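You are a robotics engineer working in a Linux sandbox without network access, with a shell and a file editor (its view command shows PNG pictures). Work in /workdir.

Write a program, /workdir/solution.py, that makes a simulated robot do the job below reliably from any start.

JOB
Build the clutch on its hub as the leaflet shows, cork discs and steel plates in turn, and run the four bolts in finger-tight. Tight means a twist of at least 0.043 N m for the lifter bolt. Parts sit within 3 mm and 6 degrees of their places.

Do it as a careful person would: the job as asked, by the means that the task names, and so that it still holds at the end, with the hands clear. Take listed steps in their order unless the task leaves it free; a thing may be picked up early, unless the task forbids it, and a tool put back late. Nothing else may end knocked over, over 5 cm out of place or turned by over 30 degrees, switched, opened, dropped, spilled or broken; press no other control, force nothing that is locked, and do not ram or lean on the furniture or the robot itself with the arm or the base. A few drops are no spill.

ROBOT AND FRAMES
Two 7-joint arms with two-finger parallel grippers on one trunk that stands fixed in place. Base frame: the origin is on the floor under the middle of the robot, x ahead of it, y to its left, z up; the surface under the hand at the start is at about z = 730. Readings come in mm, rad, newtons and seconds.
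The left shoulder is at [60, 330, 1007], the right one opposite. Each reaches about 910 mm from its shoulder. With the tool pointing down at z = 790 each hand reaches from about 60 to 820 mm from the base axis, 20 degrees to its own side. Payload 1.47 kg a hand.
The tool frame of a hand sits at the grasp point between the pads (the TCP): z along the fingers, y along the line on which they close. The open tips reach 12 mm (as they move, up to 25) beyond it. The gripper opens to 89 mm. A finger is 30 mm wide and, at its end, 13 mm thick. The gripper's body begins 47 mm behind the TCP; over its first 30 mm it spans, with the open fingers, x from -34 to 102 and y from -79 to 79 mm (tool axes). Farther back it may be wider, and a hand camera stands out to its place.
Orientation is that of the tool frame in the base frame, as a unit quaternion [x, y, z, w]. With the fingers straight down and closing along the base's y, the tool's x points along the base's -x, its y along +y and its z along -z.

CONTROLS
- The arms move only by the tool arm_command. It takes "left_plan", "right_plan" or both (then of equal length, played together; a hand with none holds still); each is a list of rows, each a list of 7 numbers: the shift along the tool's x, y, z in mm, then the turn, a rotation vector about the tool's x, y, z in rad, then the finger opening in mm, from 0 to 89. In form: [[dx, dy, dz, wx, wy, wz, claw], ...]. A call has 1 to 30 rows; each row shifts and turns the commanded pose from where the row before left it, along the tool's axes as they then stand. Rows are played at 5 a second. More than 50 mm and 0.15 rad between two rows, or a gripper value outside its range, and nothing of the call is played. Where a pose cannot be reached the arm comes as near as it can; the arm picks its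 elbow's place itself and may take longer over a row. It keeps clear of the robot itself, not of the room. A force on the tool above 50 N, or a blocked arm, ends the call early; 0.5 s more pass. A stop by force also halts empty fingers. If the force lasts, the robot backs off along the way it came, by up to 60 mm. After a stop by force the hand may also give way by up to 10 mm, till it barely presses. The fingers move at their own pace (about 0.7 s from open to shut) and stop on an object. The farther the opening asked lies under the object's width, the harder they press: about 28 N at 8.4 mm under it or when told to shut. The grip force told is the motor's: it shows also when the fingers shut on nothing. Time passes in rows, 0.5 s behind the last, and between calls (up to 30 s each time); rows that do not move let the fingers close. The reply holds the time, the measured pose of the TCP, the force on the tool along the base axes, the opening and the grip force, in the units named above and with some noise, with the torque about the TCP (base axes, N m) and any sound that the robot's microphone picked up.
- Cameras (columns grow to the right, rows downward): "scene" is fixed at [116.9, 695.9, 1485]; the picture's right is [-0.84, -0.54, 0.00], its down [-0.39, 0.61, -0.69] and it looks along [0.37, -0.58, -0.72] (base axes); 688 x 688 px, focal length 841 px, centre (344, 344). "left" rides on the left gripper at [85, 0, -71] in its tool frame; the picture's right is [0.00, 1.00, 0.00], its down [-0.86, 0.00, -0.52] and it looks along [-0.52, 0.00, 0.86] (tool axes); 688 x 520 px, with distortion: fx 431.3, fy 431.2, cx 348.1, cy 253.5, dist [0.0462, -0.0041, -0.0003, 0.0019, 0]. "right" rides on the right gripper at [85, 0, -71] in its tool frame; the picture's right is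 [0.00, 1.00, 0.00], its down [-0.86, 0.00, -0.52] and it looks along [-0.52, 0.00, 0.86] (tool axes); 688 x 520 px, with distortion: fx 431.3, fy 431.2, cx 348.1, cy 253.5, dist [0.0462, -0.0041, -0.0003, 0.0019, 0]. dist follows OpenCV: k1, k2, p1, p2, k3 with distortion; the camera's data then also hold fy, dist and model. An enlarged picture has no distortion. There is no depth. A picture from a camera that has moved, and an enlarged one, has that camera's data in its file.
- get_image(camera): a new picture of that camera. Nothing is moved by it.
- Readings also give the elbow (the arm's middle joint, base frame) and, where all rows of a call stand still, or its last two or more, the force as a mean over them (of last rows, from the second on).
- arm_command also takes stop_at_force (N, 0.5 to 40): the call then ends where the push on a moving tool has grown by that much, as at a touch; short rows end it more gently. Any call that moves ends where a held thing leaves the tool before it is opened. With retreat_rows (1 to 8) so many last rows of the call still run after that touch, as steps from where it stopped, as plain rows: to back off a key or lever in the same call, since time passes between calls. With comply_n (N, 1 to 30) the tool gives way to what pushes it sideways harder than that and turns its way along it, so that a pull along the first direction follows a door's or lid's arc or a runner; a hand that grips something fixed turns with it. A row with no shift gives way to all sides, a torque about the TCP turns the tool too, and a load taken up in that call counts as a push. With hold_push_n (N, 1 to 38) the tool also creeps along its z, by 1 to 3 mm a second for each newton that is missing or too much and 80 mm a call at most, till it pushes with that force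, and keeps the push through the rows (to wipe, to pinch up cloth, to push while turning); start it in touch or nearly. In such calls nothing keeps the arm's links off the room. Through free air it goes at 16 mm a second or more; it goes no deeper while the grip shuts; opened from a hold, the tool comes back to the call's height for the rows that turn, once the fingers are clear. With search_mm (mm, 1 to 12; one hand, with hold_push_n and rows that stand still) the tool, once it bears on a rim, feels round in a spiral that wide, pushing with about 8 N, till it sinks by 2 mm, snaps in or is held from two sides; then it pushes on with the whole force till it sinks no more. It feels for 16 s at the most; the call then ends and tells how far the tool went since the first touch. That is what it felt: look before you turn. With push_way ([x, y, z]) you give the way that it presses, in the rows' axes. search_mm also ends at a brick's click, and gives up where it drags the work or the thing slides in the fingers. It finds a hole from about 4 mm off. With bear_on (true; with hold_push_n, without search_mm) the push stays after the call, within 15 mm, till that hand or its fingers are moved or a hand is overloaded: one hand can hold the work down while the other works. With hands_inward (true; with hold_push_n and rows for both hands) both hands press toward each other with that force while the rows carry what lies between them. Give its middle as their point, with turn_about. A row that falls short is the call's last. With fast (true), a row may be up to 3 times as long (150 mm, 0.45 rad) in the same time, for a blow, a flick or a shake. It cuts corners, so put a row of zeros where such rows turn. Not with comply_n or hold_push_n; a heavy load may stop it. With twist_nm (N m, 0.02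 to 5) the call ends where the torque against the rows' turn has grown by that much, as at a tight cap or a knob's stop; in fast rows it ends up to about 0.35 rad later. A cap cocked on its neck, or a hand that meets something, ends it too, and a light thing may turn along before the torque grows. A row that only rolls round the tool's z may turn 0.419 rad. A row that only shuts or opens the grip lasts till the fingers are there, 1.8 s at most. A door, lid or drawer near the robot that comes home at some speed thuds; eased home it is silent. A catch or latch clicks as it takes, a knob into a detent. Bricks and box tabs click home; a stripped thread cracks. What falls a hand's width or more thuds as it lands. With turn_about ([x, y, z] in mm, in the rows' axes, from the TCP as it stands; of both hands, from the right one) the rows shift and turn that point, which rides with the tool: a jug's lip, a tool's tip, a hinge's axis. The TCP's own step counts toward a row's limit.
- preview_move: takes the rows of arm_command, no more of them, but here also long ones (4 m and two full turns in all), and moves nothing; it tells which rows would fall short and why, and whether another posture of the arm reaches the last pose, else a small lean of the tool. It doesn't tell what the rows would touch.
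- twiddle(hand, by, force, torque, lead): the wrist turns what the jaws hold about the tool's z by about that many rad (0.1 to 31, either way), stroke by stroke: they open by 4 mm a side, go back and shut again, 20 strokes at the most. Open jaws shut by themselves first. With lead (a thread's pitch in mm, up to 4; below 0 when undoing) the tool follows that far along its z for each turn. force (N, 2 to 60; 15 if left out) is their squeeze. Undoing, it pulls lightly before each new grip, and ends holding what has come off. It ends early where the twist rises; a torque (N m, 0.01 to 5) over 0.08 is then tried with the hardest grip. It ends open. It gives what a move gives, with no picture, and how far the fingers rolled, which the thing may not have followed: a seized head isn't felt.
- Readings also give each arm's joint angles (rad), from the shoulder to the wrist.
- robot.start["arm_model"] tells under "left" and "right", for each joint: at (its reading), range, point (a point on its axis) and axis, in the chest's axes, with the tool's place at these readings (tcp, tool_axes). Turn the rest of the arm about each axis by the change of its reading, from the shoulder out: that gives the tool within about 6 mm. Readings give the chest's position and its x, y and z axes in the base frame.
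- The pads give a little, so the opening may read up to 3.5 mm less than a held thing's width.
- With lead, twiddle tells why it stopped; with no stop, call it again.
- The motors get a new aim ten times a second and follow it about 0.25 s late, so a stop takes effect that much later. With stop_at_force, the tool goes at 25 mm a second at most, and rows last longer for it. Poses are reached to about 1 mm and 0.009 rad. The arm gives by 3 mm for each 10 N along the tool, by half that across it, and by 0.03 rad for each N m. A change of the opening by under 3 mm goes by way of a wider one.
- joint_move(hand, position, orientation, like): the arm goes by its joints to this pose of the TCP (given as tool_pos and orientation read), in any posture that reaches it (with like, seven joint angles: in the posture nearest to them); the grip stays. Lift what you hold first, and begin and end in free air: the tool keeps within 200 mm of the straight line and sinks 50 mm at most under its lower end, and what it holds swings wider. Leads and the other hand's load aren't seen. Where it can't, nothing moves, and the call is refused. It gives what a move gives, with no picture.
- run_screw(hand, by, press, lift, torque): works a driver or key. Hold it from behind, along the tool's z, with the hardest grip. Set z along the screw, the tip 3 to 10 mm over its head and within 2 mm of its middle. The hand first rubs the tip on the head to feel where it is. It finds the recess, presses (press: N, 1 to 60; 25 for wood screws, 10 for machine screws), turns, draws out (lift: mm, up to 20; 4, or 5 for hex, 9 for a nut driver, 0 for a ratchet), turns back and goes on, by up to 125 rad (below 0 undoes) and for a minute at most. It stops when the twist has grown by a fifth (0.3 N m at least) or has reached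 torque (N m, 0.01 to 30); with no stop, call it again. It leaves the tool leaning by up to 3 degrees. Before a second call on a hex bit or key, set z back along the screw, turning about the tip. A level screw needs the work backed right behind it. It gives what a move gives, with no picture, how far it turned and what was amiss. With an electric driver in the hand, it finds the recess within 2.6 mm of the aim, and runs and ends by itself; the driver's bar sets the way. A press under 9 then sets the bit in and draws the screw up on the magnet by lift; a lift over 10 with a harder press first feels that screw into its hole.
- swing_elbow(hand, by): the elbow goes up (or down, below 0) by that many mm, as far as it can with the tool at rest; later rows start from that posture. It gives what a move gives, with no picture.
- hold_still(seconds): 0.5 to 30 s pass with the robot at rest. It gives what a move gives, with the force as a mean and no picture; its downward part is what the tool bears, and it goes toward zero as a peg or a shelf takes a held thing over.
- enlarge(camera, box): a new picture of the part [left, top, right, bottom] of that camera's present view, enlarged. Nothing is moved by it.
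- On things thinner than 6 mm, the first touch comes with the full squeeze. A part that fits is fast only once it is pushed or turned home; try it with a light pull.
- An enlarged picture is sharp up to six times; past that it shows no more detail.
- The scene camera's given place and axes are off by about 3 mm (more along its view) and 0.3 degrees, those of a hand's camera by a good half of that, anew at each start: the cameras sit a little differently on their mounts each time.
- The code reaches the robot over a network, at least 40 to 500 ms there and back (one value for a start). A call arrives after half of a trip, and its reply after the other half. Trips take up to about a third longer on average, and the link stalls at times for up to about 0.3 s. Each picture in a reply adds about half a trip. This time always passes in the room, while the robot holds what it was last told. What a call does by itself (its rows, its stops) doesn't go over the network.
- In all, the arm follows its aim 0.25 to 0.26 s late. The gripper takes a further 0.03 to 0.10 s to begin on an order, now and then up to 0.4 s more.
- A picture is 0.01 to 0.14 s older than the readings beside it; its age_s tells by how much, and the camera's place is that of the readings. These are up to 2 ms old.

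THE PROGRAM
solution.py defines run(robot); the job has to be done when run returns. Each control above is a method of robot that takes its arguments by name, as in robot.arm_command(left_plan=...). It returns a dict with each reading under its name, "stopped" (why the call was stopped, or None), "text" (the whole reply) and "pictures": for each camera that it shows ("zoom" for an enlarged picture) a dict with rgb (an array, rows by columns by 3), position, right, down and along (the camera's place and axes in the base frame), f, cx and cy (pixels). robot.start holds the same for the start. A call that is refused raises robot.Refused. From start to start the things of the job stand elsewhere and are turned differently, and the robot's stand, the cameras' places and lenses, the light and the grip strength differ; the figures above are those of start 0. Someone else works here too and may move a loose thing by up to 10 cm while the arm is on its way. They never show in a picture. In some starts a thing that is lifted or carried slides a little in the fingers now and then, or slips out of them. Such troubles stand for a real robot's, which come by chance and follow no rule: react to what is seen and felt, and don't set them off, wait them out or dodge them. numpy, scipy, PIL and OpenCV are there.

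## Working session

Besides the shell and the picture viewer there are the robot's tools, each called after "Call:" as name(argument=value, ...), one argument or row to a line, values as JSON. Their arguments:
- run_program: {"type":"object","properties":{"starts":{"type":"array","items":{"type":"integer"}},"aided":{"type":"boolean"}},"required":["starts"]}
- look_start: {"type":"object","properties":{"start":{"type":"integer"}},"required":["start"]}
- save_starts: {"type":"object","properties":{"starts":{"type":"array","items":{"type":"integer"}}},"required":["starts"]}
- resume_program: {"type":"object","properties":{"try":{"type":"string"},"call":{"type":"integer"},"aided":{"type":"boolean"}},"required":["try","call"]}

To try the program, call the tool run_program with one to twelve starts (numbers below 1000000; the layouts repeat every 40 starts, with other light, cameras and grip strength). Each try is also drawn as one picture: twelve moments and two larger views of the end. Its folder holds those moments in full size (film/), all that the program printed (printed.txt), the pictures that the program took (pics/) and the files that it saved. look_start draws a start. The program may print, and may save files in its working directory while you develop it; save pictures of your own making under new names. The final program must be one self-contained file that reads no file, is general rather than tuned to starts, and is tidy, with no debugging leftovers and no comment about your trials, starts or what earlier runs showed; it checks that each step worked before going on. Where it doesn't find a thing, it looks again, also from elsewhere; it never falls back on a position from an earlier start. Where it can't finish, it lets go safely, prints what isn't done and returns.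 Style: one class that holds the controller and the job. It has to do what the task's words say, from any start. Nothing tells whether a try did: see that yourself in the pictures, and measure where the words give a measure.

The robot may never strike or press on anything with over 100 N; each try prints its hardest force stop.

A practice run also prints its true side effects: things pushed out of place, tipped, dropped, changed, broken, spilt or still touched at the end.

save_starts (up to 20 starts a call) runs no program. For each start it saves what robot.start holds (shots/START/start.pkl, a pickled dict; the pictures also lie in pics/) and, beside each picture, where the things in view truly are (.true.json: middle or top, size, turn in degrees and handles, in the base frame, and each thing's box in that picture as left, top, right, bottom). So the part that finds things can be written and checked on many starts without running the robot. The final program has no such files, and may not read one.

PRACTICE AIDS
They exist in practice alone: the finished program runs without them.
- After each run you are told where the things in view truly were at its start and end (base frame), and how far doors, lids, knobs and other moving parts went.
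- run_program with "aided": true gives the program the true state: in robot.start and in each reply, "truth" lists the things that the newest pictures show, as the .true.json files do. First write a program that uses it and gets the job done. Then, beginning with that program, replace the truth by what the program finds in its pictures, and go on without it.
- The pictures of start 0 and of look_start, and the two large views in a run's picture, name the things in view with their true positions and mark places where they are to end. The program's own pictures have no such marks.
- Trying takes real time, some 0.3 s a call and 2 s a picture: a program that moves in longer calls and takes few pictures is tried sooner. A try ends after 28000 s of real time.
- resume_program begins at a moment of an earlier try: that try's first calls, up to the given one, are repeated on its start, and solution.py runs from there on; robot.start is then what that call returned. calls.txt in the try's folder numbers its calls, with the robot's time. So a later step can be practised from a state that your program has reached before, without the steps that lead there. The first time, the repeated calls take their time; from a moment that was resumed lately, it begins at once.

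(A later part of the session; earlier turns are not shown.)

```bash
cd /workdir; cat src/q_job.py; ls dev; cat dev/build.py
```

```text
    # --------------------------------------------------------- clearing a way

    def free_spots(self, radius, near):
        """Places with room for a part, best first: on the boards, and for a small part well between their ribs."""
        free = self.area & ~footprint(np.vstack([skin(thing) for thing in [self.hub, *self.loose]]), 6)
        even = cv2.morphologyEx(np.float32(self.ground), cv2.MORPH_GRADIENT, disc(CELL)) == 0
        room, flat = (CELL * cv2.distanceTransform(np.uint8(mask), cv2.DIST_L2, 3) for mask in (free, even))
        cost = (norm(GRID - near[:2]) / 100 + 3 * (norm(GRID - self.hub.pose[0][:2]) < radius + 150)
                + np.maximum(0, radius + 50 - room) / 10 + 3 * (self.ground == TABLE)
                + np.maximum(0, 26 - flat) / 4 * (radius < 40))
        fits = room[::4, ::4] > radius + 15
        return GRID[::4, ::4][fits][np.argsort(cost[::4, ::4][fits])]

    def parking_poses(self, hand):
        """Poses that hold the load over free spots, as nearly as may be the way it will rest there."""
        load, obstacles = self.load[hand], self.obstacles(hand)

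        def unrest(lean):
            axes = hand_axes(0, lean) @ load.held[1]
            tip = tipping(load.kind, axes)
            return norm(tip) + 0.15 * (abs((turn(tip) @ axes)[2, 2]) < 0.8)

        axes = hand_axes(0, min(range(-30, 56), key=unrest))
        tip = tipping(load.kind, axes @ load.held[1])
        axes = turn(tip * (norm(tip) < 0.2)) @ axes
        height = TABLE + 3 - self.lowest(hand, (np.zeros(3), axes))
        for spot in self.free_spots(SHAPES[load.kind].radius, (self.aim[hand][0] + self.hub.pose[0]) / 2)[:360:9]:
            poses = [compose((np.r_[spot, height], about_z(yaw)), (-axes @ load.held[0] * [1, 1, 0], axes))
                     for yaw in range(0, 360, 30)]
            strains = [(self.strain(hand, pose, obstacles, 0.5), pose) for pose in poses
                       if self.room(pose, obstacles, load.width + 9, floor=RIB_TOP) > 5]
            yield from (pose for _, pose in sorted((pair for pair in strains if pair[0] is not None), key=itemgetter(0)))

    def let_go_at(self, hand, tool):
        """The load as it will rest once it is let go at a pose of the tool."""
        load = self.load[hand]
        origin, axes = compose(tool, load.held)
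        centre = UP * SHAPES[load.kind].height / 2
        rest = turn(tipping(load.kind, axes)) @ axes
        origin = origin + axes @ centre - rest @ centre
        origin[2] = min(self.lowest(hand, tool), RIB_TOP) - (SURFACES[load.kind] @ rest[2]).min()
        return Record(kind=load.kind, pose=(origin, rest), failures=0, doubt=spread(2, 3, 5, 3))

    def is_handy(self, thing):
        """Whether a thing can be taken with ease from where it lies straight to the hub."""
        return thing.kind not in SLIM or getattr(self.best_grip(thing), "total", np.inf) < 5

    def park(self, hand):
        """Sets the load down on a free spot of the bench, or failing that where it is."""
        opening = self.load[hand].width + 9
        handy = (pose for pose in islice(self.parking_poses(hand), 24) if self.is_handy(self.let_go_at(hand, pose)))
        any(self.travel(hand, (position + 18 * UP, axes)) or self.has_lost(hand)
            for position, axes in islice(chain(handy, self.parking_poses(hand)), 6))
        if self.holds(hand):
            self.shift(hand, (TABLE - 1 - self.lowest(hand, self.aim[hand])) * UP, 1.5, stop_at_force=2.5)
        self.loose.append(self.let_go_at(hand, self.tool(hand)))
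        log('PARKED', desc(self.loose[-1]), 'z', self.aim[hand][1][:, 2], self.holds(hand))  #D
        self.let_go(hand, opening)
        self.shift(hand, 30 * UP, 6)

    def in_way_of(self, shove, thing):
        """The other loose parts that the hand or the thing would meet in a shove."""
        stops, path = stops_of(shove), middle(thing) + np.outer(np.linspace(0, shove.length, 12), shove.way)
        near = [other for other in without(self.loose, thing) if norm(middle(other) - path[6]) < 250]
        return [other for other in near if cdist(path, skin(other)).min() < SHAPES[thing.kind].radius + 3
                or any(self.room(stop, balls(skin(other), 0), shove.opening, floor=0) < 1.5 for stop in stops)]

    def best_shove(self, thing):
        """The shove that suits a thing best, with its hand and the parts that are to be moved first, or None."""
        fixed = self.surroundings(*self.loose)
        near = fixed[norm(fixed[:, :3] - middle(thing)) < 260]
        least, best = np.inf, None
        for shove in sorted(shoves_for(thing, near, self.hub), key=attrgetter("cost")):
            if shove.cost >= least:
                break
            stops = stops_of(shove)
            if any(self.room(stop, near, shove.opening, floor=TABLE + 5) < 0 for stop in stops):
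                continue
            blockers = self.in_way_of(shove, thing)
            movable = [other for other in blockers if self.off_axis(other) > CORK_TEETH + 3 and other.failures < 4]
            cost = shove.cost + 3 * self.tries_at(shove.start) + 5 * len(blockers) - 3 * len(movable)
            for hand in HANDS if cost < least else ():
                strains = [self.strain(hand, stop, fixed) for stop in (stops[0], stops[6], self.lifted(hand, stops[-1]))]
                if None not in strains and cost + 0.5 * max(strains) < least:
                    least, best = cost + 0.5 * max(strains), Record(**vars(shove), hand=hand, blockers=movable)
                    best.note = ('SHOVE', hand, desc(thing), 'rel', middle(thing) - self.hub.pose[0], 'way', shove.way, shove.length, 'slope %.0f' % np.degrees(np.arcsin(-shove.start[1][2, 2])), 'bite %.0f' % ((to_world(shove.start, [0, -np.sign(shove.start[1][2, 1]) * shove.opening / 2, tip_reach(shove.opening)]) - middle(thing)) @ unit(shove.start[1][:, 2] * [1, 1, 0])), 'cost %.1f' % least, 'blockers', [(o.kind, (middle(o) - self.hub.pose[0]).round()[:2].tolist()) for o in blockers])  #D
        return best

    def shove(self, thing, shove):
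        """Pushes a thing with the side of a finger to where it can be gripped; the finger feels its way in."""
        hand, (position, axes), before = shove.hand, shove.start, middle(thing)
        landing = position - shove.inward + 3 * UP
        self.tried.append(shove.start)
        self.make_way_for(hand)
        self.set_claw(hand, shove.opening)
        if not self.travel(hand, (landing - DRAW_BACK * axes[:, 2], axes)):
            return
        if self.slide(hand, (landing, axes), 4, stop_at_force=4):
            self.press(hand, 4, rows=8)
            log('  touched', self.aim[hand][0] - position, self.state[hand + '_force'])  #D
            self.shift(hand, max(1.6, position[2] - 4 - self.aim[hand][0][2]) * UP)
            if not self.shift(hand, shove.inward, 1.5, stop_at_force=3):
                self.shift(hand, -1.5 * unit(shove.inward))
            log('  in', self.aim[hand][0] - position, self.state[hand + '_force'])  #D
            self.shift(hand, shove.length * shove.way, 3, stop_at_force=18)
            log('  shoved', self.aim[hand][0] - position, self.state[hand + '_force'])  #D
            thing.pose = (thing.pose[0] + shove.way * ((self.aim[hand][0] - position) @ shove.way - 5), thing.pose[1])
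            self.shift(hand, -3 * shove.way - unit(shove.inward), 3)
            self.shift(hand, -shove.inward, 3)
        self.shift(hand, -DRAW_BACK * axes[:, 2], 6)
        thing.failures = 0
        if not self.look_at(thing) and self.lacks(thing.kind) and over_base(self.hub, before):
            self.peek_under(heading(before + middle(thing) - 2 * self.hub.pose[0]))

    # --------------------------------------------------------------- fetching

    def off_axis(self, thing):
        return norm((middle(thing) - self.hub.pose[0])[:2])

    def look_at(self, thing):
        """Takes stock close to a thing; tells whether it is still there."""
        place = middle(thing)
        if thing.kind in SLIM and self.off_axis(thing) < FLANGE + 6 and self.height_of(thing) < FLANGE_TOP:
            self.peek_under(heading(place - self.hub.pose[0]))
        else:
            self.inspect(place, CLOSE_VIEW)
        if any(other is thing for other in self.loose):
            return True
        if not any(norm(middle(other) - place) < 40 for other in self.of_kind(thing.kind)):
            self.inspect(place, OVERVIEW)
        return False

    def is_on_hub(self, thing):
        return self.height_of(thing) > FLANGE_TOP - 2

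    def effort(self, thing):
        """How hard a part is to take; one that is left on the hub comes before all others."""
        return (8 * any(lies_on(other, thing) for other in self.loose) - 3 * any(lies_on(thing, other) for other in self.loose)
                - 1000 * self.is_on_hub(thing) + thing.failures + 2 * (not stands(thing))
                + max(self.off_axis(thing) / 200, (80 - self.off_axis(thing)) / 4))

    def top_of_pile(self, thing):
        for _ in range(4):
            thing = next((other for other in self.loose if lies_on(other, thing)), thing)
        return thing

    def take(self, wanted):
        """One go at a part or at what is in its way, by a grip or else a shove; gives the hand that holds it, or None."""
        if not self.look_at(wanted):
            return None
        thing = self.top_of_pile(wanted)
        grip = self.best_grip(thing)
        shove = self.best_shove(thing) if grip is None or thing.failures % 4 == 3 and thing.kind not in ROUND else None
        if shove: log(*shove.note)  #D
        if shove and not shove.blockers:
            self.shove(thing, shove)
            return None
        if shove:
            thing = min(shove.blockers, key=self.effort)
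            grip = self.best_grip(thing) if self.look_at(thing) else None
        elif grip is None and thing is not wanted:
            thing, grip = wanted, self.best_grip(wanted)
        thing.failures += 1 if grip else 4
        if not grip: log('NO GRIP', desc(thing), 'rel', middle(thing) - self.hub.pose[0])  #D
        if not (grip and self.pick_up(thing, grip)):
            return None
        self.load[grip.hand].final = grip.final
        return grip.hand

    def fetch(self, kind):
        """Picks up a part of a kind so that it can be fitted; gives the hand that holds it, or None."""
        for _ in range(20):
            if not self.search(kind, 1):
                break
            hand = self.take(min(self.of_kind(kind), key=self.effort))
            if hand and self.load[hand].kind == kind and self.load[hand].final:
                return hand
            if hand:
                self.park(hand)
        return None

    # --------------------------------------------------------------- building

    def see_on_hub(self, hand, kind, place):
        """The part that has been let go over a place, with its pose taken against the hub, or None."""
        if not self.view_from(hand, self.hub.pose[0] + DRUM_TOP * UP, 220, (62, 72, 52)):
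            return None
        points = skin(self.hub)
        view = self.look(hand, points[points[:, 2] > BASE_TOP + 15], 10)
        seat = Record(kind=kind, pose=compose(self.hub.pose, place))
        hub = fit(view, "hub", self.hub.pose, spread(1.5, 1.5, 0.3, 0.3), [seat, *self.built])
        rises = np.arange(0, (DRUM_TOP if kind in RINGS else POST_TOP) + 4 - place[0][2], 6)
        found = max((fit(view, kind, compose(hub.pose, (place[0] + rise * UP, place[1])), spread(1, 3, 4, 2),
                         [hub], kind == "spring") for rise in rises), key=attrgetter("score"))
        log('RESULT', desc(found), to_local(hub.pose, found.pose[0]), 'for', place[0], 'hub %.2f' % hub.score)  #D
        found.pose, found.failures = compose(self.hub.pose, compose(inverse(hub.pose), found.pose)), 0
        return found if found.score > LIKELY else None

    def misfit(self, part, place):
        """How far a part is from its place: sideways and upward in mm, tilt and twist in degrees."""
        offset, axes = compose(inverse(compose(self.hub.pose, place)), part.pose)
        twist = 0 if part.kind in SLIM else wrap(heading(axes[:, 0]), SHAPES[part.kind].period)
        return np.array([norm(offset[:2]), offset[2], degrees_between(axes[:, 2], UP), twist])

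    def settle(self, hand, part, twist):
        """Presses lightly on both sides of a disc or plate on the drum and turns it back by its twist.

        One finger meets its high side first and draws it outward, off the rim of the drum.
        """
        self.set_claw(hand, 85)
        high = heading(-part.pose[1][:, 2])
        obstacles, over = self.obstacles(hand), self.hub.pose[0] + (DRUM_TOP + 14 + tip_reach(85)) * UP
        poses = [(over, hand_axes(high + side + aside, 0)) for aside, side in product((0, 25, -25), (90, -90))]
        if any(self.travel(hand, pose) for pose in poses if self.strain(hand, pose, obstacles) is not None):
            self.shift(hand, (self.height_of(part) - DRUM_TOP - 14) * UP, 2, stop_at_force=3)
            x, y, _ = 0.5 * spoke(high) @ self.aim[hand][1]
            rolls = [np.radians(twist) / 4] * 4 if abs(twist) > 2.5 else [0.04, -0.04, -0.04, 0.04]
            rows = [(x, y, 0)] * 3 + [(0, 0, roll) for roll in rolls] + [(-x, -y, 0)] * 3
            self.play(hand, [[dx, dy, 0, 0, 0, roll, 85] for dx, dy, roll in rows], hold_push_n=3)
            self.shift(hand, (over[2] - self.aim[hand][0][2]) * UP, 5)

    def seat(self, hand, kind, place):
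        """Checks the part that has been let go and helps it down; tells whether it is in its place."""
        for attempt in range(7):
            part = self.see_on_hub(hand, kind, place) or self.see_on_hub(hand, kind, place)
            if part is None:
                return False
            miss = self.misfit(part, place)
            if (abs(miss) < (2.4, 2.2, 4.5, 4.5)).all():
                self.built.append(part)
                return True
            log('MISFIT', miss)  #D
            if miss[1] < -2.2 and kind in RINGS:
                return False
            if kind not in RINGS or miss[0] > 4 or attempt == 6:
                break
            self.settle(hand, part, miss[3])
        part.doubt = spread(1.5, 1.5, 2, 2)
        self.loose.append(part)
        return False

    def tighten(self, hand, place):
        """Runs in the bolt that has been let go in its post; tells whether it is there."""
        bolt = Record(kind="bolt", pose=compose(self.hub.pose, place), seen=False, tight=False)
        self.built.append(bolt)
        for worker in (hand, hand, other_than(hand)):
            self.make_way_for(worker)
            bolt.tight = self.run_in(worker, bolt)
            if bolt.tight:
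                break
        if not bolt.seen:
            self.built.pop()
        return bolt.seen

    def add_part(self, kind, position):
        """Fetches a part and fits it; tells whether it is in its place."""
        for _ in range(8):
            hand = self.fetch(kind)
            if hand is None:
                return False
            turned = self.put_on(hand, position)
            if turned is None and self.holds(hand):
                self.setbacks.append((hand, kind))
                self.park(hand)
                continue
            spot = to_world(self.tool(hand), self.load[hand].held[0])
            if self.has_lost(hand): log('LOST', kind, spot, 'rel', spot - self.hub.pose[0])  #D
            self.let_go(hand, self.load[hand].width + RELEASE)
            self.shift(hand, 25 * UP, 8)
            over_hub = turned is not None and norm((spot - self.hub.pose[0])[:2]) < FLANGE
            if over_hub and (self.tighten(hand, turned) if kind == "bolt" else self.seat(hand, kind, turned)):
                return True
            self.inspect(np.r_[spot[:2], TABLE], 330)
        return False

    def build(self):
        """Builds the clutch; gives what is not done, or None."""
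        for hand in HANDS:
            self.swing_to(hand, self.ready_pose(hand), self.posture(hand, self.ready_pose(hand)))
            self.set_claw(hand, WIDE_OPEN)
            self.calibrate(hand)
        if not self.find_hub():
            return "the hub was not found, so nothing is built"
        self.survey()
        for t in sorted(self.loose, key=attrgetter('kind')): log('LOOSE', middle(t), desc(t))  #D
        return self.follow_leaflet()

    def follow_leaflet(self):
        for number, (kind, position) in list(enumerate(STEPS))[len(self.built):]:
            log('STEP', number, kind, self.state['t'], 'cpu %.0f wall %.0f' % (_time.process_time(), wall()), _WAIT)  #D
            if not self.add_part(kind, position):
                return "these parts are not fitted: " + ", ".join(NAMES[name] for name, _ in STEPS[number:])
        slack = sum(part.kind == "bolt" and not part.tight for part in self.built)
        return f"{slack} of the bolts did not come tight" if slack else None

    def work(self):
        """Does the job, then empties the hands and takes them clear."""
        try:
            undone = self.build()
        except self.robot.Refused as refusal:
            undone = f"the work was broken off with {len(self.built)} of {len(STEPS)} parts fitted ({refusal})"
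        for hand in HANDS:
            if self.load[hand]:
                self.park(hand)
            self.rest(hand)
        print(f"Not done: {undone}." if undone else "The clutch is built and its four bolts are finger-tight.")


def run(robot):
    Clutch(robot).work()
__pycache__
bh.py
bh2.py
build.py
cl.sh
e1.py
e2.py
e3.py
e4.py
e5.py
e6.py
e7.py
e8.py
ed.py
fake.py
hooks.py
hubs.pkl
layouts.py
lb.py
lb2.py
lg.sh
lib.py
m_hub.py
m_noise.py
m_parts.py
meas.py
mon.log
mon.sh
mont.py
noise.pkl
off1.py
off2.py
off3.py
prof1.py
q.py
q2.py
reg.py
rib.py
rib2.py
rib3.py
show.py
star1.py
star2.py
surv.py
t1.py
t2.py
t3.py
t4.py
t5.py
t6.py
t7.py
t8.py
t9.py
tests.py
truth.py
under.py
why.py
x1.py
x2.py
x3.py
x4.py
x5.py
x6.py
x7.py
x8.py
xlib.py
import glob,sys,re
src=''.join(open(f).read() for f in sorted(glob.glob('/workdir/src/*.py')))
if sys.argv[1:]==['final']:
    src=''.join(l for l in src.splitlines(True) if not l.rstrip().endswith('#D'))
else:
    src+=open('/workdir/dev/hooks.py').read()
    for a in sys.argv[1:]:
        if ':' in a: src=src.replace('RESUME = None','RESUME = (%r, %s)'%tuple(a.split(':')))
        else: src+='\n\n'+open(f'/workdir/dev/{a}.py').read()
open('/workdir/solution.py','w').write(src); compile(src,'solution.py','exec'); print(len(src.splitlines()),'lines')
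```

```bash
cd /workdir; cat src/c_fit.py src/f_hint.py
```

```text
# ------------------------------------------------------ pictures and fitting

def make_view(picture):
    """A picture without distortion, with the pose of its camera."""
    u, _, v = np.linalg.svd(np.array([picture["right"], picture["down"], picture["along"]]).T)
    rgb = np.asarray(picture["rgb"])
    return Record(rgb=rgb, pose=(np.array(picture["position"], float), u @ v), focal=picture["f"],
                  centre=np.array([picture["cx"], picture["cy"]]) - 0.5, blurred={},
                  free=np.ones(rgb.shape[:2], np.uint8))


def project(view, points):
    local = to_local(view.pose, points)
    return view.centre + view.focal * local[..., :2] / np.maximum(local[..., 2:], 1.0)


def on_level(view, pixels, z):
    """Where the rays through these pixels meet the height z."""
    flat = (np.asarray(pixels, float) - view.centre) / view.focal
    rays = np.concatenate([flat, np.ones_like(flat[..., :1])], -1) @ view.pose[1].T
    return view.pose[0] + rays * ((z - view.pose[0][2]) / np.minimum(rays[..., 2], -1e-3))[..., None]


def sample(image, pixels, border=cv2.BORDER_REPLICATE):
    grid = np.asarray(pixels, np.float32)
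    rows = grid.reshape(-1, grid.shape[-2] if grid.ndim > 2 else 1, 2)
    values = cv2.remap(image, rows, None, cv2.INTER_LINEAR, borderMode=border)
    return values.reshape(grid.shape[:-1] + image.shape[2:])


def in_sight(view, points):
    """Which points fall inside the picture and beside the fingers."""
    return sample(view.free, project(view, points), cv2.BORDER_CONSTANT) > 0


def log_image(view, blur=0.8):
    if blur not in view.blurred:
        smooth = cv2.GaussianBlur(view.rgb.astype(np.float32), (0, 0), blur)
        view.blurred[blur] = np.log(smooth + 25)
    return view.blurred[blur]


def behind_tubes(points, eye, tubes, skin=0.3):
    """Which points the tubes hide from the eye; a negative skin fattens the tubes."""
    way = eye - points
    x, y, inner, outer, bottom, top = tubes.T[..., None]
    rise = np.where(abs(way[:, 2]) < 1e-6, 1e-6, way[:, 2])
    ends = np.clip((np.array([bottom + skin, top - skin]) - points[:, 2]) / rise, 0, 1)
    first, last = ends.min(0), ends.max(0)
    start, flat = points[:, 0] - x + 1j * (points[:, 1] - y), way[:, 0] + 1j * way[:, 1] + 1e-6
    near, *far = (abs(start + t * flat) for t in (np.clip(-(start / flat).real, first, last), first, last))
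    return ((last > first) & (near < outer - skin) & (np.maximum(*far) > inner + skin)).any(0)


def behind_things(points, view, things, skin=-0.8):
    hidden, centre = np.zeros(len(points), bool), points.mean(0)
    sight, size = unit(view.pose[0] - centre), norm(points - centre).max()
    for thing in things:
        model, offset = SHAPES[thing.kind], thing.pose[0] - centre
        if norm(offset - sight * (offset @ sight)) < size + np.hypot(model.radius, model.height):
            hidden |= behind_tubes(to_local(thing.pose, points), to_local(thing.pose, view.pose[0]), model.tubes, skin)
    return hidden


def spring_envelope(eye):
    """The outline of a spring at any twist: its end coils and the flanks between them."""
    ends = SHAPES["spring"].edges
    sight, sideways = unit(eye - ends[:, :3]), unit(np.cross(ends[:, 3:6], eye - ends[:, :3]))
    sideways *= WIRE * np.sign(sideways[:, 2:] * ends[:, 9:10] + 1e-9)
    facing = sight[:, 2] * ends[:, 9]
    rims = np.c_[ends[:, :3] + sideways, ends[:, 3:6]][(facing > 0) | ((sight * ends[:, 6:9]).sum(1) > 0)]
    bore = np.c_[ends[:, :3] - sideways, ends[:, 3:6]][facing > 0.45]
    flanks = flank_lines(eye, 0, 0, 7.85, 2, 20) if norm(unit(eye - 11 * UP)[:2]) > 0.3 else rims[:0]
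    return np.vstack([rims, bore, flanks])


def spring_coils(eye):
    """Both sides of a spring's wire, where no other coil hides them."""
    middles, tangents = COIL[2::4], np.gradient(COIL, axis=0)[2::4]
    sideways = WIRE * unit(np.cross(tangents, eye - middles))
    points = np.vstack([middles + sideways, middles - sideways])
    sight = unit(eye - points)
    ahead = sight @ COIL.T - (sight * points).sum(1)[:, None]
    apart = (COIL ** 2).sum(1) - 2 * points @ COIL.T + (points ** 2).sum(1)[:, None] - ahead ** 2
    hidden = ((apart < (0.95 * WIRE) ** 2) & (ahead > 0)).any(1)
    return np.c_[points, np.tile(unit(tangents), (2, 1))][~hidden]


def flank_lines(eye, x, y, radius, bottom, top):
    across = unit(np.cross(UP, eye - [x, y, 0])) * radius
    axis = np.outer(np.arange(bottom, top + 0.1, 1.0 if radius < 4 else 1.5), UP) + [x, y, 0]
    return np.c_[np.vstack([axis - across, axis + across]), np.tile(UP, (2 * len(axis), 1))]


def outline(view, kind, pose, covers=(), round_only=False):
    """Places and tangents of the edges of a shape that the view shows."""
    model = SHAPES[kind]
    eye = to_local(pose, view.pose[0])
    if kind == "spring":
        edges = spring_envelope(eye) if round_only else spring_coils(eye)
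    else:
        edges = model.edges[model.edges[:, 10] > 0] if round_only else model.edges
        sight = unit(eye - edges[:, :3])
        edges = edges[(sight[:, 2] * edges[:, 9] > 0) | ((sight * edges[:, 6:9]).sum(1) > 0.1), :6]
        edges = np.vstack([edges] + [flank_lines(eye, *flank) for flank in model.flanks
                                     if abs(unit(eye - [*flank[:2], flank[4]])[2]) < 0.96])
        edges = edges[~behind_tubes(edges[:, :3], eye, model.tubes)]
    points, tangents = to_world(pose, edges[:, :3]), edges[:, 3:] @ pose[1].T
    if not len(points):
        return points, tangents
    seen = in_sight(view, points) & ~behind_things(points, view, covers)
    return points[seen], tangents[seen]


def edge_frames(view, points, tangents, origin):
    """Pixels, their normals, and how far each moves along its normal as the pose changes."""
    pixels = project(view, points)
    along = unit(project(view, points + 0.1 * tangents) - pixels)
    normals = np.c_[along[:, 1], -along[:, 0]]
    depth = to_local(view.pose, points)[:, 2:]
    slope = np.c_[view.focal * normals, -((pixels - view.centre) * normals).sum(1)] / depth
    slope = slope @ view.pose[1].T
    return pixels, normals, np.c_[slope, np.cross(points - origin, slope)]


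def edge_profiles(view, pixels, normals, reach, step):
    """Offsets along the normals, and the contrast found at each."""
    count = int(np.ceil(reach / step)) + 1
    offsets = np.arange(-count, count + 1) * step
    blur = 0.8 if step < 1.1 else 1.6 if step < 2.2 else 3.0
    values = sample(log_image(view, blur), pixels[:, None] + offsets[:, None] * normals[:, None])
    return offsets[1:-1], norm(values[:, 2:] - values[:, :-2]) * (blur + 0.5) / step


def edge_worth(contrast):
    return contrast ** 2 / (contrast ** 2 + 0.15 ** 2)


def nearest_edges(view, pixels, normals, reach):
    """Offset of the best edge near each pixel, and how much it can be trusted."""
    step = max(0.5, reach / 8)
    offsets, contrast = edge_profiles(view, pixels, normals, reach * 1.3, step)
    before, here, after = contrast[:, :-2], contrast[:, 1:-1], contrast[:, 2:]
    peaks = here * (here >= before) * (here >= after)
    best = (np.sqrt(peaks) * np.exp(-(offsets[1:-1] / reach) ** 2)).argmax(1)
    rows = np.arange(len(best))
    before, here, after = before[rows, best], here[rows, best], after[rows, best]
    shift = np.clip(0.5 * (before - after) / (before - 2 * here + after - 1e-6), -0.5, 0.5)
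    return offsets[1 + best] + shift * step, edge_worth(peaks[rows, best])


def moved(pose, change):
    return pose[0] + change[:3], turn(change[3:]) @ pose[1]


def change_between(start, end):
    return np.r_[end[0] - start[0], turn_of(end[1] @ start[1].T)]


def spread(across, upward, tilt, twist):
    """Covariance of a pose from deviations in mm and degrees."""
    return np.diag(np.r_[across, across, upward, np.radians([tilt, tilt, twist])] ** 2)


def pixels_per_mm(view, point):
    return view.focal / max(to_local(view.pose, point)[2], 20.0)


def camera_doubt(view, thing):
    """How far a camera that is not quite where it should be may misplace a thing."""
    error = 0.6 + 0.005 * norm(view.pose[0] - thing.pose[0])
    return spread(error, error, 1.2, 1.2)


def search_pose(view, kind, pose, doubt, covers, round_only):
    """Random search, coarse to fine, for the pose whose edges lie on the most contrast."""
    random = np.random.default_rng(0)
    root = np.linalg.cholesky(doubt)
    for scale in (1.0, 0.4, 0.15):
        points, tangents = outline(view, kind, pose, covers, round_only)
        if len(points) < 12:
            break
        pixels, normals, slopes = edge_frames(view, points, tangents, pose[0])
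        slopes = slopes @ root * scale
        reach = min(3 * norm(slopes).max(), 120)
        if reach < 2.5:
            break
        step = max(0.7, reach / 22)
        offsets, contrast = edge_profiles(view, pixels, normals, reach, step)
        worth = edge_worth(contrast) + 0.25 * np.minimum(contrast, 1)
        worth[:, [0, -1]] = 0
        grid = np.mgrid[-3:3:41j, -3:3:41j].reshape(2, -1).T @ np.linalg.svd(slopes, False)[2][:2]
        trials, rows = np.vstack([grid, random.normal(size=(2000, 6))]), np.arange(len(points))
        for jitter in (0.3, 0.18, 0.1, 0.05, 0):
            columns = np.rint((trials @ slopes.T - offsets[0]) / step).astype(int)
            scores = worth[rows, np.clip(columns, 0, len(offsets) - 1)].mean(1)
            elite = trials[np.argsort(0.004 * (trials ** 2).sum(1) - scores)[:25]]
            trials = np.vstack([elite, np.repeat(elite, 24, 0) + jitter * random.normal(size=(600, 6))])
        pose = moved(pose, root @ elite[0] * scale)
    return pose


def share_met(view, pixels, normals, met):
    """The share of edges that the picture shows running the right way, in the direction where it is least."""
    ways = 1.2 * np.stack([normals, normals[:, ::-1] * [1, -1]], 1)
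    across, along = norm(sample(log_image(view, 1.6), pixels[:, None] + ways)
                         - sample(log_image(view, 1.6), pixels[:, None] - ways)).T
    met = met * np.exp(-(np.arctan2(along, across) / 0.6) ** 4)
    shares = np.linalg.solve(normals.T @ normals + 1e-3 * np.eye(2), normals.T @ (normals * met[:, None]))
    return np.linalg.eigvals(shares).real.min() * min(1, len(met) / 30)


def thread_in(view, centre, axis, length, width):
    """Points of a patch along an axis, and how clearly the ripple of a bolt's thread shows round each."""
    along, across = np.meshgrid(np.arange(-length, length, 0.2), np.arange(-width, width, 0.2))
    patch = centre + along[..., None] * axis + across[..., None] * unit(np.cross(axis, view.pose[0] - centre))
    light = cv2.blur(sample(log_image(view), project(view, patch)).mean(-1), (1, 4))
    ripple = np.tanh((light - cv2.blur(light, (5, 1))) / 0.012)[..., None]
    phases = 2 * np.pi * along[..., None] * np.linspace(0.88, 1.18, 6)
    waves = (cv2.blur(ripple * wave(phases), (41, 1), borderType=cv2.BORDER_CONSTANT) for wave in (np.cos, np.sin))
    return patch, cv2.blur(np.hypot(*waves).max(-1), (9, 17))


def thread_credit(view, pose):
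    """What a bolt's fit gains if its thread shows where the shank should be."""
    strength = thread_in(view, to_world(pose, SHANK * UP), pose[1][:, 2], 6, 2)[1]
    return np.clip(2 * (strength[10, 30] - 0.28), 0, 0.25)


def polish_pose(view, kind, pose, prior, doubt, covers, round_only=False):
    """Robust least squares on the nearest edges; the score is the share of edges that are met."""
    weight = np.linalg.inv(doubt)
    fine = 0.5 + 0.12 * pixels_per_mm(view, pose[0])
    for reach in fine * np.array([3.0, 2.2, 1.6, 1.6]):
        points, tangents = outline(view, kind, pose, covers, round_only)
        if len(points) < 12:
            return Record(kind=kind, pose=pose, doubt=doubt, score=0.0, proof=0.0)
        pixels, normals, slopes = edge_frames(view, points, tangents, pose[0])
        offsets, trust = nearest_edges(view, pixels, normals, reach)
        change, strayed = np.zeros(6), change_between(prior, pose)
        for _ in range(4):
            misses = offsets - slopes @ change
            weights = trust / (1 + (misses / (0.4 * reach)) ** 2) ** 2 / (1.5 * fine) ** 2
            system = slopes.T @ (slopes * weights[:, None]) + weight
            change = np.linalg.solve(system, slopes.T @ (weights * offsets) - weight @ strayed)
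        pose = moved(pose, change)
    met = trust * np.exp(-0.5 * (misses / fine) ** 2)
    credit = thread_credit(view, pose) if kind == "bolt" else 0
    return Record(kind=kind, pose=pose, doubt=np.linalg.inv(system), score=credit + met.sum() / max(len(met), 30),
                  proof=credit + share_met(view, pixels + offsets[:, None] * normals, normals, met))


def best_twist(view, kind, pose, covers):
    """The turn about a shape's own axis at which its edges fit best."""
    period = SHAPES[kind].period
    reach = 1 + 0.6 * pixels_per_mm(view, pose[0])
    best = (-1.0, pose)
    for angle in np.arange(24) * period / 24 - period / 2:
        trial = (pose[0], pose[1] @ about_z(angle))
        points, tangents = outline(view, kind, trial, covers)
        if len(points) >= 12:
            offsets, trust = nearest_edges(view, *edge_frames(view, points, tangents, pose[0])[:2], reach)
            score = (trust * np.exp(-(offsets / reach) ** 2)).mean()
            if score > best[0]:
                best = (score, trial)
    return best[1]


def fit(view, kind, pose, doubt, covers=(), any_twist=False):
    """The thing of this kind that the view shows near a pose."""
    found = search_pose(view, kind, pose, doubt, covers, any_twist)
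    if any_twist:
        rough = polish_pose(view, kind, found, pose, doubt, covers, True)
        if rough.score < 0.6 * LIKELY:
            return rough
        twisted = best_twist(view, kind, rough.pose, covers)
        pose = (pose[0], pose[1] @ rough.pose[1].T @ twisted[1])
        found = search_pose(view, kind, twisted, 2 * rough.doubt + spread(0.4, 0.6, 1, 1), covers, False)
    return polish_pose(view, kind, found, pose, doubt, covers)


def convincing(found, extra=0.0):
    """Whether a fit is good enough; a bolt has so few edges that it has to prove more."""
    return found.score > LIKELY + extra and (found.kind != "bolt" or found.proof > 0.3 + extra)


# ------------------------------------------------------------------ finding
# The bench is mapped on a grid. A tint is the logarithm of red and of blue against green.

CELL = 2.0
GRID = np.moveaxis(np.mgrid[150:1000:CELL, -760:620:CELL], 0, -1)
PART_LEVEL = TABLE + 13
TINTS = {"wood": (0.2, -0.29), "grey": (0.05, -0.08), "yellow": (0.26, -0.54), "green": (-0.2, -0.22),
         "blue": (-0.13, 0.13), "navy": (-0.2, 0.42), "red": (0.62, -0.14)}
# How a loose part may lie: its tilt, the step between the headings to try and the doubt in its tilt, in degrees.
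LIES = {"cork": [(0, 360, 6)], "steel": [(0, 360, 6)], "gold": [(0, 360, 6)], "star": [(0, 360, 7), (18, 60, 7)],
        "spring": [(0, 360, 2), (90, 30, 6), (45, 60, 15)],
        "bolt": [(0, 360, 2), (180, 360, 2), (72, 30, 6), (100, 30, 6), (18, 60, 6), (40, 60, 12)]}


def disc(radius):
    size = 2 * int(radius / CELL) + 1
    return cv2.getStructuringElement(cv2.MORPH_ELLIPSE, (size, size))


def opened(mask, radius):
    return cv2.morphologyEx(mask.astype(np.uint8), cv2.MORPH_OPEN, disc(radius)) > 0


def closed(mask, radius):
    return ~opened(~mask, radius)


def cells_of(points):
    cells = np.rint((np.reshape(points, (-1, 3))[:, :2] - GRID[0, 0]) / CELL).astype(int)
    return tuple(np.clip(cells, 0, np.array(GRID.shape[:2]) - 1).T)


def footprint(points, margin):
    """The cells within a margin of these points."""
    mask = np.zeros(GRID.shape[:2], np.uint8)
    mask[cells_of(points)] = 1
    return cv2.dilate(mask, disc(margin)) > 0


def plan_of(view, z):
    """A view laid on the grid at a height: its colours, its edges, and which surface each cell seems to be.

    An edge is a complex number with twice its direction as the phase.
    """
    pixels = project(view, np.dstack([GRID, np.full(GRID.shape[:2], z)]))
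    blur = round(max(0.8, 0.6 * pixels_per_mm(view, on_level(view, view.centre, z))), 1)
    image, shown = sample(log_image(view, blur), pixels), sample(view.free, pixels, cv2.BORDER_CONSTANT) > 0
    colour = np.log(np.exp(image) - 19)
    tint = colour[..., [0, 2]] - colour[..., [1]]
    woody = shown & (norm(tint - TINTS["wood"]) < 0.15)
    if woody.sum() > 500:
        tint += TINTS["wood"] - np.median(tint[woody], 0)
    labels = np.argmin([norm(tint - np.float32(reference)) for reference in TINTS.values()], 0)
    dx, dy = (cv2.Sobel(image, cv2.CV_32F, a, b) / 4 for a, b in ((0, 1), (1, 0)))
    edges = ((dx + 1j * dy) ** 2).sum(-1)
    edges *= cv2.erode(shown.astype(np.uint8), disc(CELL)) / (abs(edges) + 0.15 ** 2)
    return Record(view=view, z=z, light=image.mean(-1), tint=tint, shown=shown, edges=edges,
                  **{name: shown & (labels == k) for k, name in enumerate(TINTS)})


def explained_by(plan, things, margin):
    """The cells on which these things appear."""
    points = np.vstack([np.zeros((0, 3))] + [skin(thing) for thing in things])
    return footprint(on_level(plan.view, project(plan.view, points), plan.z), margin)


def ground_in(plan, things):
    """For each cell the height of the bench, a board or a rib; ribs show as thin light lines."""
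    bare = plan.shown & ~explained_by(plan, things, 3)
    painted, wooden = (cv2.GaussianBlur(np.float32(mask & bare), (0, 0), 2)
                       for mask in (plan.yellow | plan.green | plan.blue | plan.navy, plan.wood))
    board = painted > wooden
    lines = cv2.morphologyEx(np.where(bare, plan.light, plan.light.max()), cv2.MORPH_TOPHAT, disc(4)) * bare
    lines = np.uint8(lines > np.where(cv2.erode(np.uint8(board), disc(4)), 0.06, 0.16))
    _, labels, sizes, _ = cv2.connectedComponentsWithStats(lines)
    ribs = cv2.dilate(lines * (sizes[labels, cv2.CC_STAT_AREA] > 5), disc(2)) > 0
    return np.select([ribs, board], [RIB_TOP, BOARD_TOP], TABLE)


def on_circles(values, radii, width, waves=0):
    """For each cell, the mean of the values on circles round it, weighted by a wave along them."""
    offsets = np.add.outer(np.arange(-36, 37), 1j * np.arange(-36, 37)) * CELL
    band = sum(np.exp(-0.5 * ((abs(offsets) - radius) / width) ** 2) / radius for radius in radii)
    kernel = band / band.sum() * np.exp(1j * waves * np.angle(offsets))
    parts = (np.real, np.imag) if waves else (np.real,)
    return sum(cv2.filter2D(np.float32(part(values)), -1, np.float32(part(kernel))) for part in parts)


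def peaks_of(plan, response, least, apart):
    cells = np.nonzero((response > least) & (response >= cv2.dilate(response, disc(apart))))
    log('peaks', np.c_[GRID[cells], 100 * response[cells]].round().astype(int).tolist()[:12])  #D
    return [np.r_[cell, plan.z] for cell in GRID[cells][np.argsort(-response[cells])]]


def hub_hints(plan):
    """Middles of grey discs with red round them, most likely first."""
    return peaks_of(plan, on_circles(plan.red, (62,), 4) * on_circles(plan.grey, (12, 28, 42), 5), 0.08, 30)


def round_hints(plan, things, allowed):
    """Middles of what may be plates (two circles) or cork discs (a reddish band) other than these things."""
    new = plan.shown & ~explained_by(plan, things, 3)
    redness = cv2.morphologyEx(cv2.blur(plan.tint @ np.float32([1, 0.5]), (2, 2)), cv2.MORPH_TOPHAT, disc(10))
    edges, band = plan.edges * new, np.minimum(redness / 0.16, 1) * new
    response = np.max([on_circles(edges, (40.4, 51), 1.6, 2), on_circles(edges, (31, 54.5), 1.6, 2),
                       on_circles(band, (45.5,), 2) - on_circles(band, (33, 58), 2)], 0)
    return peaks_of(plan, response * allowed, 0.27, 6)


def star_hints(plan, allowed):
    """Middles of dark rings the size of the star plate's bearing with metal round them."""
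    darkness = on_circles(plan.light, (13,), 1) - on_circles(plan.light, (8,), 1)
    return peaks_of(plan, darkness * on_circles(plan.grey, (4, 8, 11), 1.5) * allowed, 0.36, 16)


def patch_hints(plan, things, allowed, kind):
    """Middles of patches with the colour and size of a spring or bolt; the things begin with the hub."""
    base = norm(GRID - on_level(plan.view, project(plan.view, things[0].pose[0]), plan.z)[:2]) < FLANGE
    if kind == "spring":
        mask = closed((plan.navy | plan.blue & base) & ~explained_by(plan, things[1:], 3), 8)
    else:
        mask = opened((plan.grey | plan.wood & base) & ~explained_by(plan, things, 4), CELL)
    glints = base | (plan.light > np.median(plan.light[plan.shown]) + 0.3) | (kind == "spring")
    count, labels = cv2.connectedComponents((mask & allowed).astype(np.uint8))
    patches = sorted((np.nonzero(labels == label) for label in range(1, count)), key=lambda cells: -len(cells[0]))
    return [np.r_[GRID[cells].mean(0), plan.z] for cells in patches
            if 8 <= len(cells[0]) <= 350 and plan.light[cells].std() > 0.07 and glints[cells].any()]


def first_guess(view, kind, axes, point, floor, covers):
    """The pose on a floor at which what shows of a part appears in the direction of a point."""
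    points, pixel = SURFACES[kind][::3] @ axes.T, project(view, point)
    lift = floor - points[:, 2].min()
    origin = np.r_[on_level(view, pixel, lift + points[:, 2].mean())[:2] - points[:, :2].mean(0), lift]
    for _ in range(3 if kind in SLIM else 0):
        shown = (points + origin)[~behind_things(points + origin, view, covers[:1])]
        if len(shown):
            origin += 0.8 * (on_level(view, pixel, shown[:, 2].mean()) - shown.mean(0))
    return origin, axes


def bolts_by_thread(view, point, floor, covers):
    """Fits of a lying bolt with its shank where a view shows a thread near a point."""
    patch, strength, way = max(((*thread_in(view, point, way, 19, 12), way) for way in spoke(np.arange(0.0, 180, 10))),
                               key=lambda found: found[1].max())
    pixel = project(view, np.average(patch, (0, 1), np.dstack([np.maximum(strength - 0.7 * strength.max(), 0)] * 3)))
    for angle, tilt in product((0, 180), (72, 103)) if strength.max() > 0.38 else ():
        axes = about_z(heading(way) + angle) @ about_y(tilt)
        shank = on_level(view, pixel, floor - (SURFACES["bolt"] @ axes[2]).min() + SHANK * axes[2, 2])
        yield fit(view, "bolt", (shank - SHANK * axes[:, 2], axes), spread(1.2, 2, 4, 6), covers, True)


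def recognise(view, point, kinds, floor, covers):
    """The part of one of these kinds that a view shows best in the direction of a point; the covers begin with the hub."""
    ray = np.r_[(view.pose[0] - point) / (view.pose[0] - point)[2], 0, 0, 0]
    sheltered = kinds[0] in SLIM and norm((point - covers[0].pose[0])[:2]) < FLANGE
    threaded = bolts_by_thread(view, point, floor, covers) if kinds == ("bolt",) else ()
    fits = [(found.score + found.proof - 0.07 - 0.25 * sheltered, found) for found in threaded]
    for kind in kinds:
        for tilt, step, doubt in LIES[kind]:
            prior = spread(2.5, 0.7, doubt, 0.4 * step if 20 < tilt < 160 else 3) + 4.5 ** 2 * np.outer(ray, ray)
            depths = (0, 3, 6, 9) if sheltered and kind == "bolt" and not tilt else (0,)
            for angle, deeper in product(range(0, 180 if tilt == 90 else 360, step), depths):
                origin, axes = first_guess(view, kind, about_z(angle) @ about_y(tilt), point, floor, covers)
                guess = (origin - deeper * unit(ray[:3] * [1, 1, 0]), axes)
                found = fit(view, kind, guess, spread(1.8, 1, doubt, 3) if deeper else prior, covers, True)
                fits.append((found.score + found.proof - 0.012 * doubt - 0.25 * (sheltered and tilt > 30), found))
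            best = max(fits, key=itemgetter(0))[1]
            if convincing(best, 0.2):
                return best
    return best


def lies_on(upper, lower):
    """Whether one thing lies over a part of another."""
    if upper is lower or norm(middle(upper) - middle(lower)) > SHAPES[upper.kind].radius + SHAPES[lower.kind].radius:
        return False
    tops, bottoms = skin(upper), skin(lower)
    first, second = np.nonzero(cdist(tops[:, :2], bottoms[:, :2]) < 1.5)
    return len(first) > 12 and (tops[first, 2] - bottoms[second, 2]).mean() > 0
```

```bash
cd /workdir; cp -r src src_bak_2135; cat dev/hooks.py dev/fake.py dev/x8.py dev/ed.py dev/lg.sh dev/cl.sh; ls runs | tail -20; ls runs/064_start147 | head
```

```text
# ---- development hooks (not part of the final program)
import zlib as _zlib, pickle as _pk, os as _os, time as _time
np.set_printoptions(precision=2, suppress=True, linewidth=200, legacy='1.25')
_LOG = open('log.txt', 'a', buffering=1) if _os.path.basename(_os.getcwd()) not in ('dev', 'workdir') else None
_N = [0, 0]
RESUME = None
LIMIT, WALL, _OVER, _WAIT, _T0 = 3600, 3900, [], {}, _os.times()[4]
def wall(): return _os.times()[4] - _T0
def log(*a):
    print('[%d/%d]' % tuple(_N), *a, file=_LOG)
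def desc(t): return '%s %s tilt %.1f yaw %.1f sc %.2f' % (t.kind, t.pose[0], degrees_between(t.pose[1][:, 2], UP), heading(t.pose[1][:, 0]), getattr(t, 'score', 0))
def _hook():
    call, picture, init = Clutch.call, Clutch.picture, Clutch.__init__
    last = [None]
    def call2(self, control, **k):
        self._q = {h: self.joints(h) for h in HANDS}
        if last[0] not in (None, 'enlarge'):
            with open('states.pk', 'ab') as f: _pk.dump((_N[0], _zlib.compress(_pk.dumps({a: b for a, b in self.__dict__.items() if a not in ('robot', 'state', 'views')}), 1)), f)
        if (self.state['t'] > LIMIT or wall() > WALL) and not _OVER:
            _OVER.append(1); log('TIME LIMIT'); raise self.robot.Refused('time limit of the trial')
        t0 = wall(); r = call(self, control, **k); _N[0] += 1; last[0] = control; _WAIT[control] = round(_WAIT.get(control, 0) + wall() - t0, 1)
        if r.get('stopped'): log(control, 'STOP', r['stopped'].split(';')[0].split('(the readings')[0][:110].replace('the force on the tool changed by as much as was asked', 'touch'))
        for key in r:
            if 'sound' in key or 'heard' in key: log('SOUND', r[key])
        if control == 'joint_move':
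            q = np.array(r[k['hand'] + '_joint angles'])
            if abs(q - k['like']).max() > 0.3: log('JOINTS DIFFER', np.degrees(q).round(), 'asked', np.degrees(k['like']).round(), r[k['hand'] + '_tool_pos'], r[k['hand'] + '_elbow'])
        if control == 'twiddle' or 'search_mm' in k: log(' | '.join(l for l in r['text'].split('\n') if not l.startswith(('left', 'right', 'chest', 't:')))[:420])
        return r
    def picture2(self, hand, box=(0, 0, *FRAME)):
        v = picture(self, hand, box); _N[1] += 1
        d = dict(png=cv2.imencode('.jpg', v.rgb[..., ::-1], [1, 97, cv2.IMWRITE_JPEG_SAMPLING_FACTOR, cv2.IMWRITE_JPEG_SAMPLING_FACTOR_444])[1], pose=v.pose, tool=v.tool, focal=v.focal, centre=v.centre, hand=hand, opening=self.opening(hand), n=tuple(_N), aim=self.aim[hand], measured=self.measured(hand), q=self.state[hand + '_joint angles'], truth=self.state.get('truth'))
        with open('views.pk', 'ab') as f: _pk.dump(d, f)
        return v
    def init2(self, robot):
        if 'arm_model' not in robot.start: robot.start['arm_model'] = _pk.load(open('/workdir/runs/007_start0/arm.pkl', 'rb'))
        extra = 'chest position' not in robot.start
        if extra: robot.start.update(robot.hold_still(seconds=.5))
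        init(self, robot)
        if RESUME:
            _N[0] = RESUME[1] + extra; path = '/workdir/runs/%s/states.pk' % RESUME[0]
            if _os.path.exists(path):
                with open(path, 'rb') as f:
                    while True:
                        try: n, d = _pk.load(f)
                        except EOFError: break
                        if n <= RESUME[1]: keep = d
                    self.__dict__.update(_pk.loads(_zlib.decompress(keep) if keep[0] == 0x78 else keep))
                for h in HANDS:
                    if norm(self.aim[h][0] - self.measured(h)[0]) > 3: self.aim[h] = self.measured(h)
    Clutch.call, Clutch.picture, Clutch.__init__ = call2, picture2, init2
_hook()
from lib import *
def fake(start=0):
    S=pickle.load(open(f'/workdir/shots/{start}/start.pkl','rb')); S['arm_model']=pickle.load(open('/workdir/runs/007_start0/arm.pkl','rb')); c=Clutch(Record(start=S,Refused=ValueError))
    def swing_to(hand,pose,angles):
        c.aim[hand]=pose; c.state[hand+'_joint angles']=angles; c.state[hand+'_tool_pos']=pose[0]; c.state[hand+'_orientation']=Rotation.from_matrix(pose[1]).as_quat(); return True
    def set_claw(hand,o,rows=1): c.state[hand+'_opening']=o; c.claw[hand]=o
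    c.swing_to=swing_to; c.set_claw=set_claw; c.calibrate=lambda h:0
    return c
def restore(run,call=None):
    c=fake(); d0=None
    with open(glob.glob(f'/workdir/runs/{run}*/states.pk')[0] if not os.path.exists(f'/workdir/runs/{run}') else f'/workdir/runs/{run}/states.pk','rb') as f:
        while 1:
            try: n,d=pickle.load(f)
            except EOFError: break
            if call is None or n<=call: d0=d
    c.__dict__.update(pickle.loads(__import__('zlib').decompress(d0) if d0[0]==0x78 else d0))
    for h in HANDS:
        q=c.__dict__.get('_q',{}).get(h); q=c.posture(h,c.aim[h]) if q is None else q
        c.swing_to(h,c.aim[h],q); c.state[h+'_opening']=c.load[h].width if c.load[h] else c.claw[h]
    return c
def _clear(self):
    log('CLEAR', self.state['t'])
    known = dict.fromkeys(SLIM, len(POSTS))
    for _ in range(10):
        if self.state['t'] > 900 or wall() > 900: break
        for kind in SLIM:
            self.search(kind, known[kind])
            known[kind] = min(known[kind], len(self.of_kind(kind)))
        close = [t for t in self.loose if t.kind in SLIM and (self.off_axis(t) < 66 or t.kind == 'bolt' and not stands(t, 10) or t.pose[1][2, 2] < -0.8 and t.kind == 'bolt') and t.failures < 8 and not hasattr(t, 'done')]
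        if not close: break
        hand = self.take(min(close, key=self.effort))
        if hand:
            final = self.load[hand].final
            self.park(hand)
            if final: self.loose[-1].done = True
    log('END', self.state['t'], [(t.kind, round(float(self.off_axis(t))), round(float(degrees_between(t.pose[1][:, 2], UP)))) for t in self.loose if t.kind in SLIM])
    return 'test'
Clutch.follow_leaflet = _clear
def sub(p,a,b,n=1):
    p=p if '/' in p else [f for f in __import__('glob').glob('/workdir/src/*.py') if f.split('/')[-1].startswith(p)][0]
    s=open(p).read(); assert a in s,(p,a); assert n==0 or s.count(a)==1,('many',a); open(p,'w').write(s.replace(a,b))
def cut(p,a,b,new):
    p=p if '/' in p else [f for f in __import__('glob').glob('/workdir/src/*.py') if f.split('/')[-1].startswith(p)][0]
    s=open(p).read(); i=s.index(a); j=s.index(b,i) if b else len(s); open(p,'w').write(s[:i]+new+s[j:])
#!/bin/bash
# usage: lg.sh run fromstep [tostep]
awk -v a="STEP $2 " -v b="STEP ${3:-99} " 'index($0,a){p=1} index($0,b){p=0} p' /workdir/runs/$1/log.txt | grep -v "peaks\| travel \|  again\| hub hub\|  hint" | cut -c1-${W:-170}
#!/bin/bash
# usage: cl.sh run  -> the clearing stage of a log
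awk '/ CLEAR /{p=1} /STEP 0 |CLEARED/{p=0} p' /workdir/runs/$1/log.txt | grep -v "peaks\| travel \|  again\| hub hub\|  hint\|carry\|inspect" | cut -c1-${W:-170}
063_start83
063_start86
063_start87
063_start88
063_start89
063_start90
063_start91
063_start98
064_start121
064_start122
064_start124
064_start126
064_start127
064_start128
064_start130
064_start134
064_start142
064_start146
064_start147
064_start149
calls.txt
film
film.png
log.txt
pics
printed.txt
solution.py
states.pk
views.pk
```

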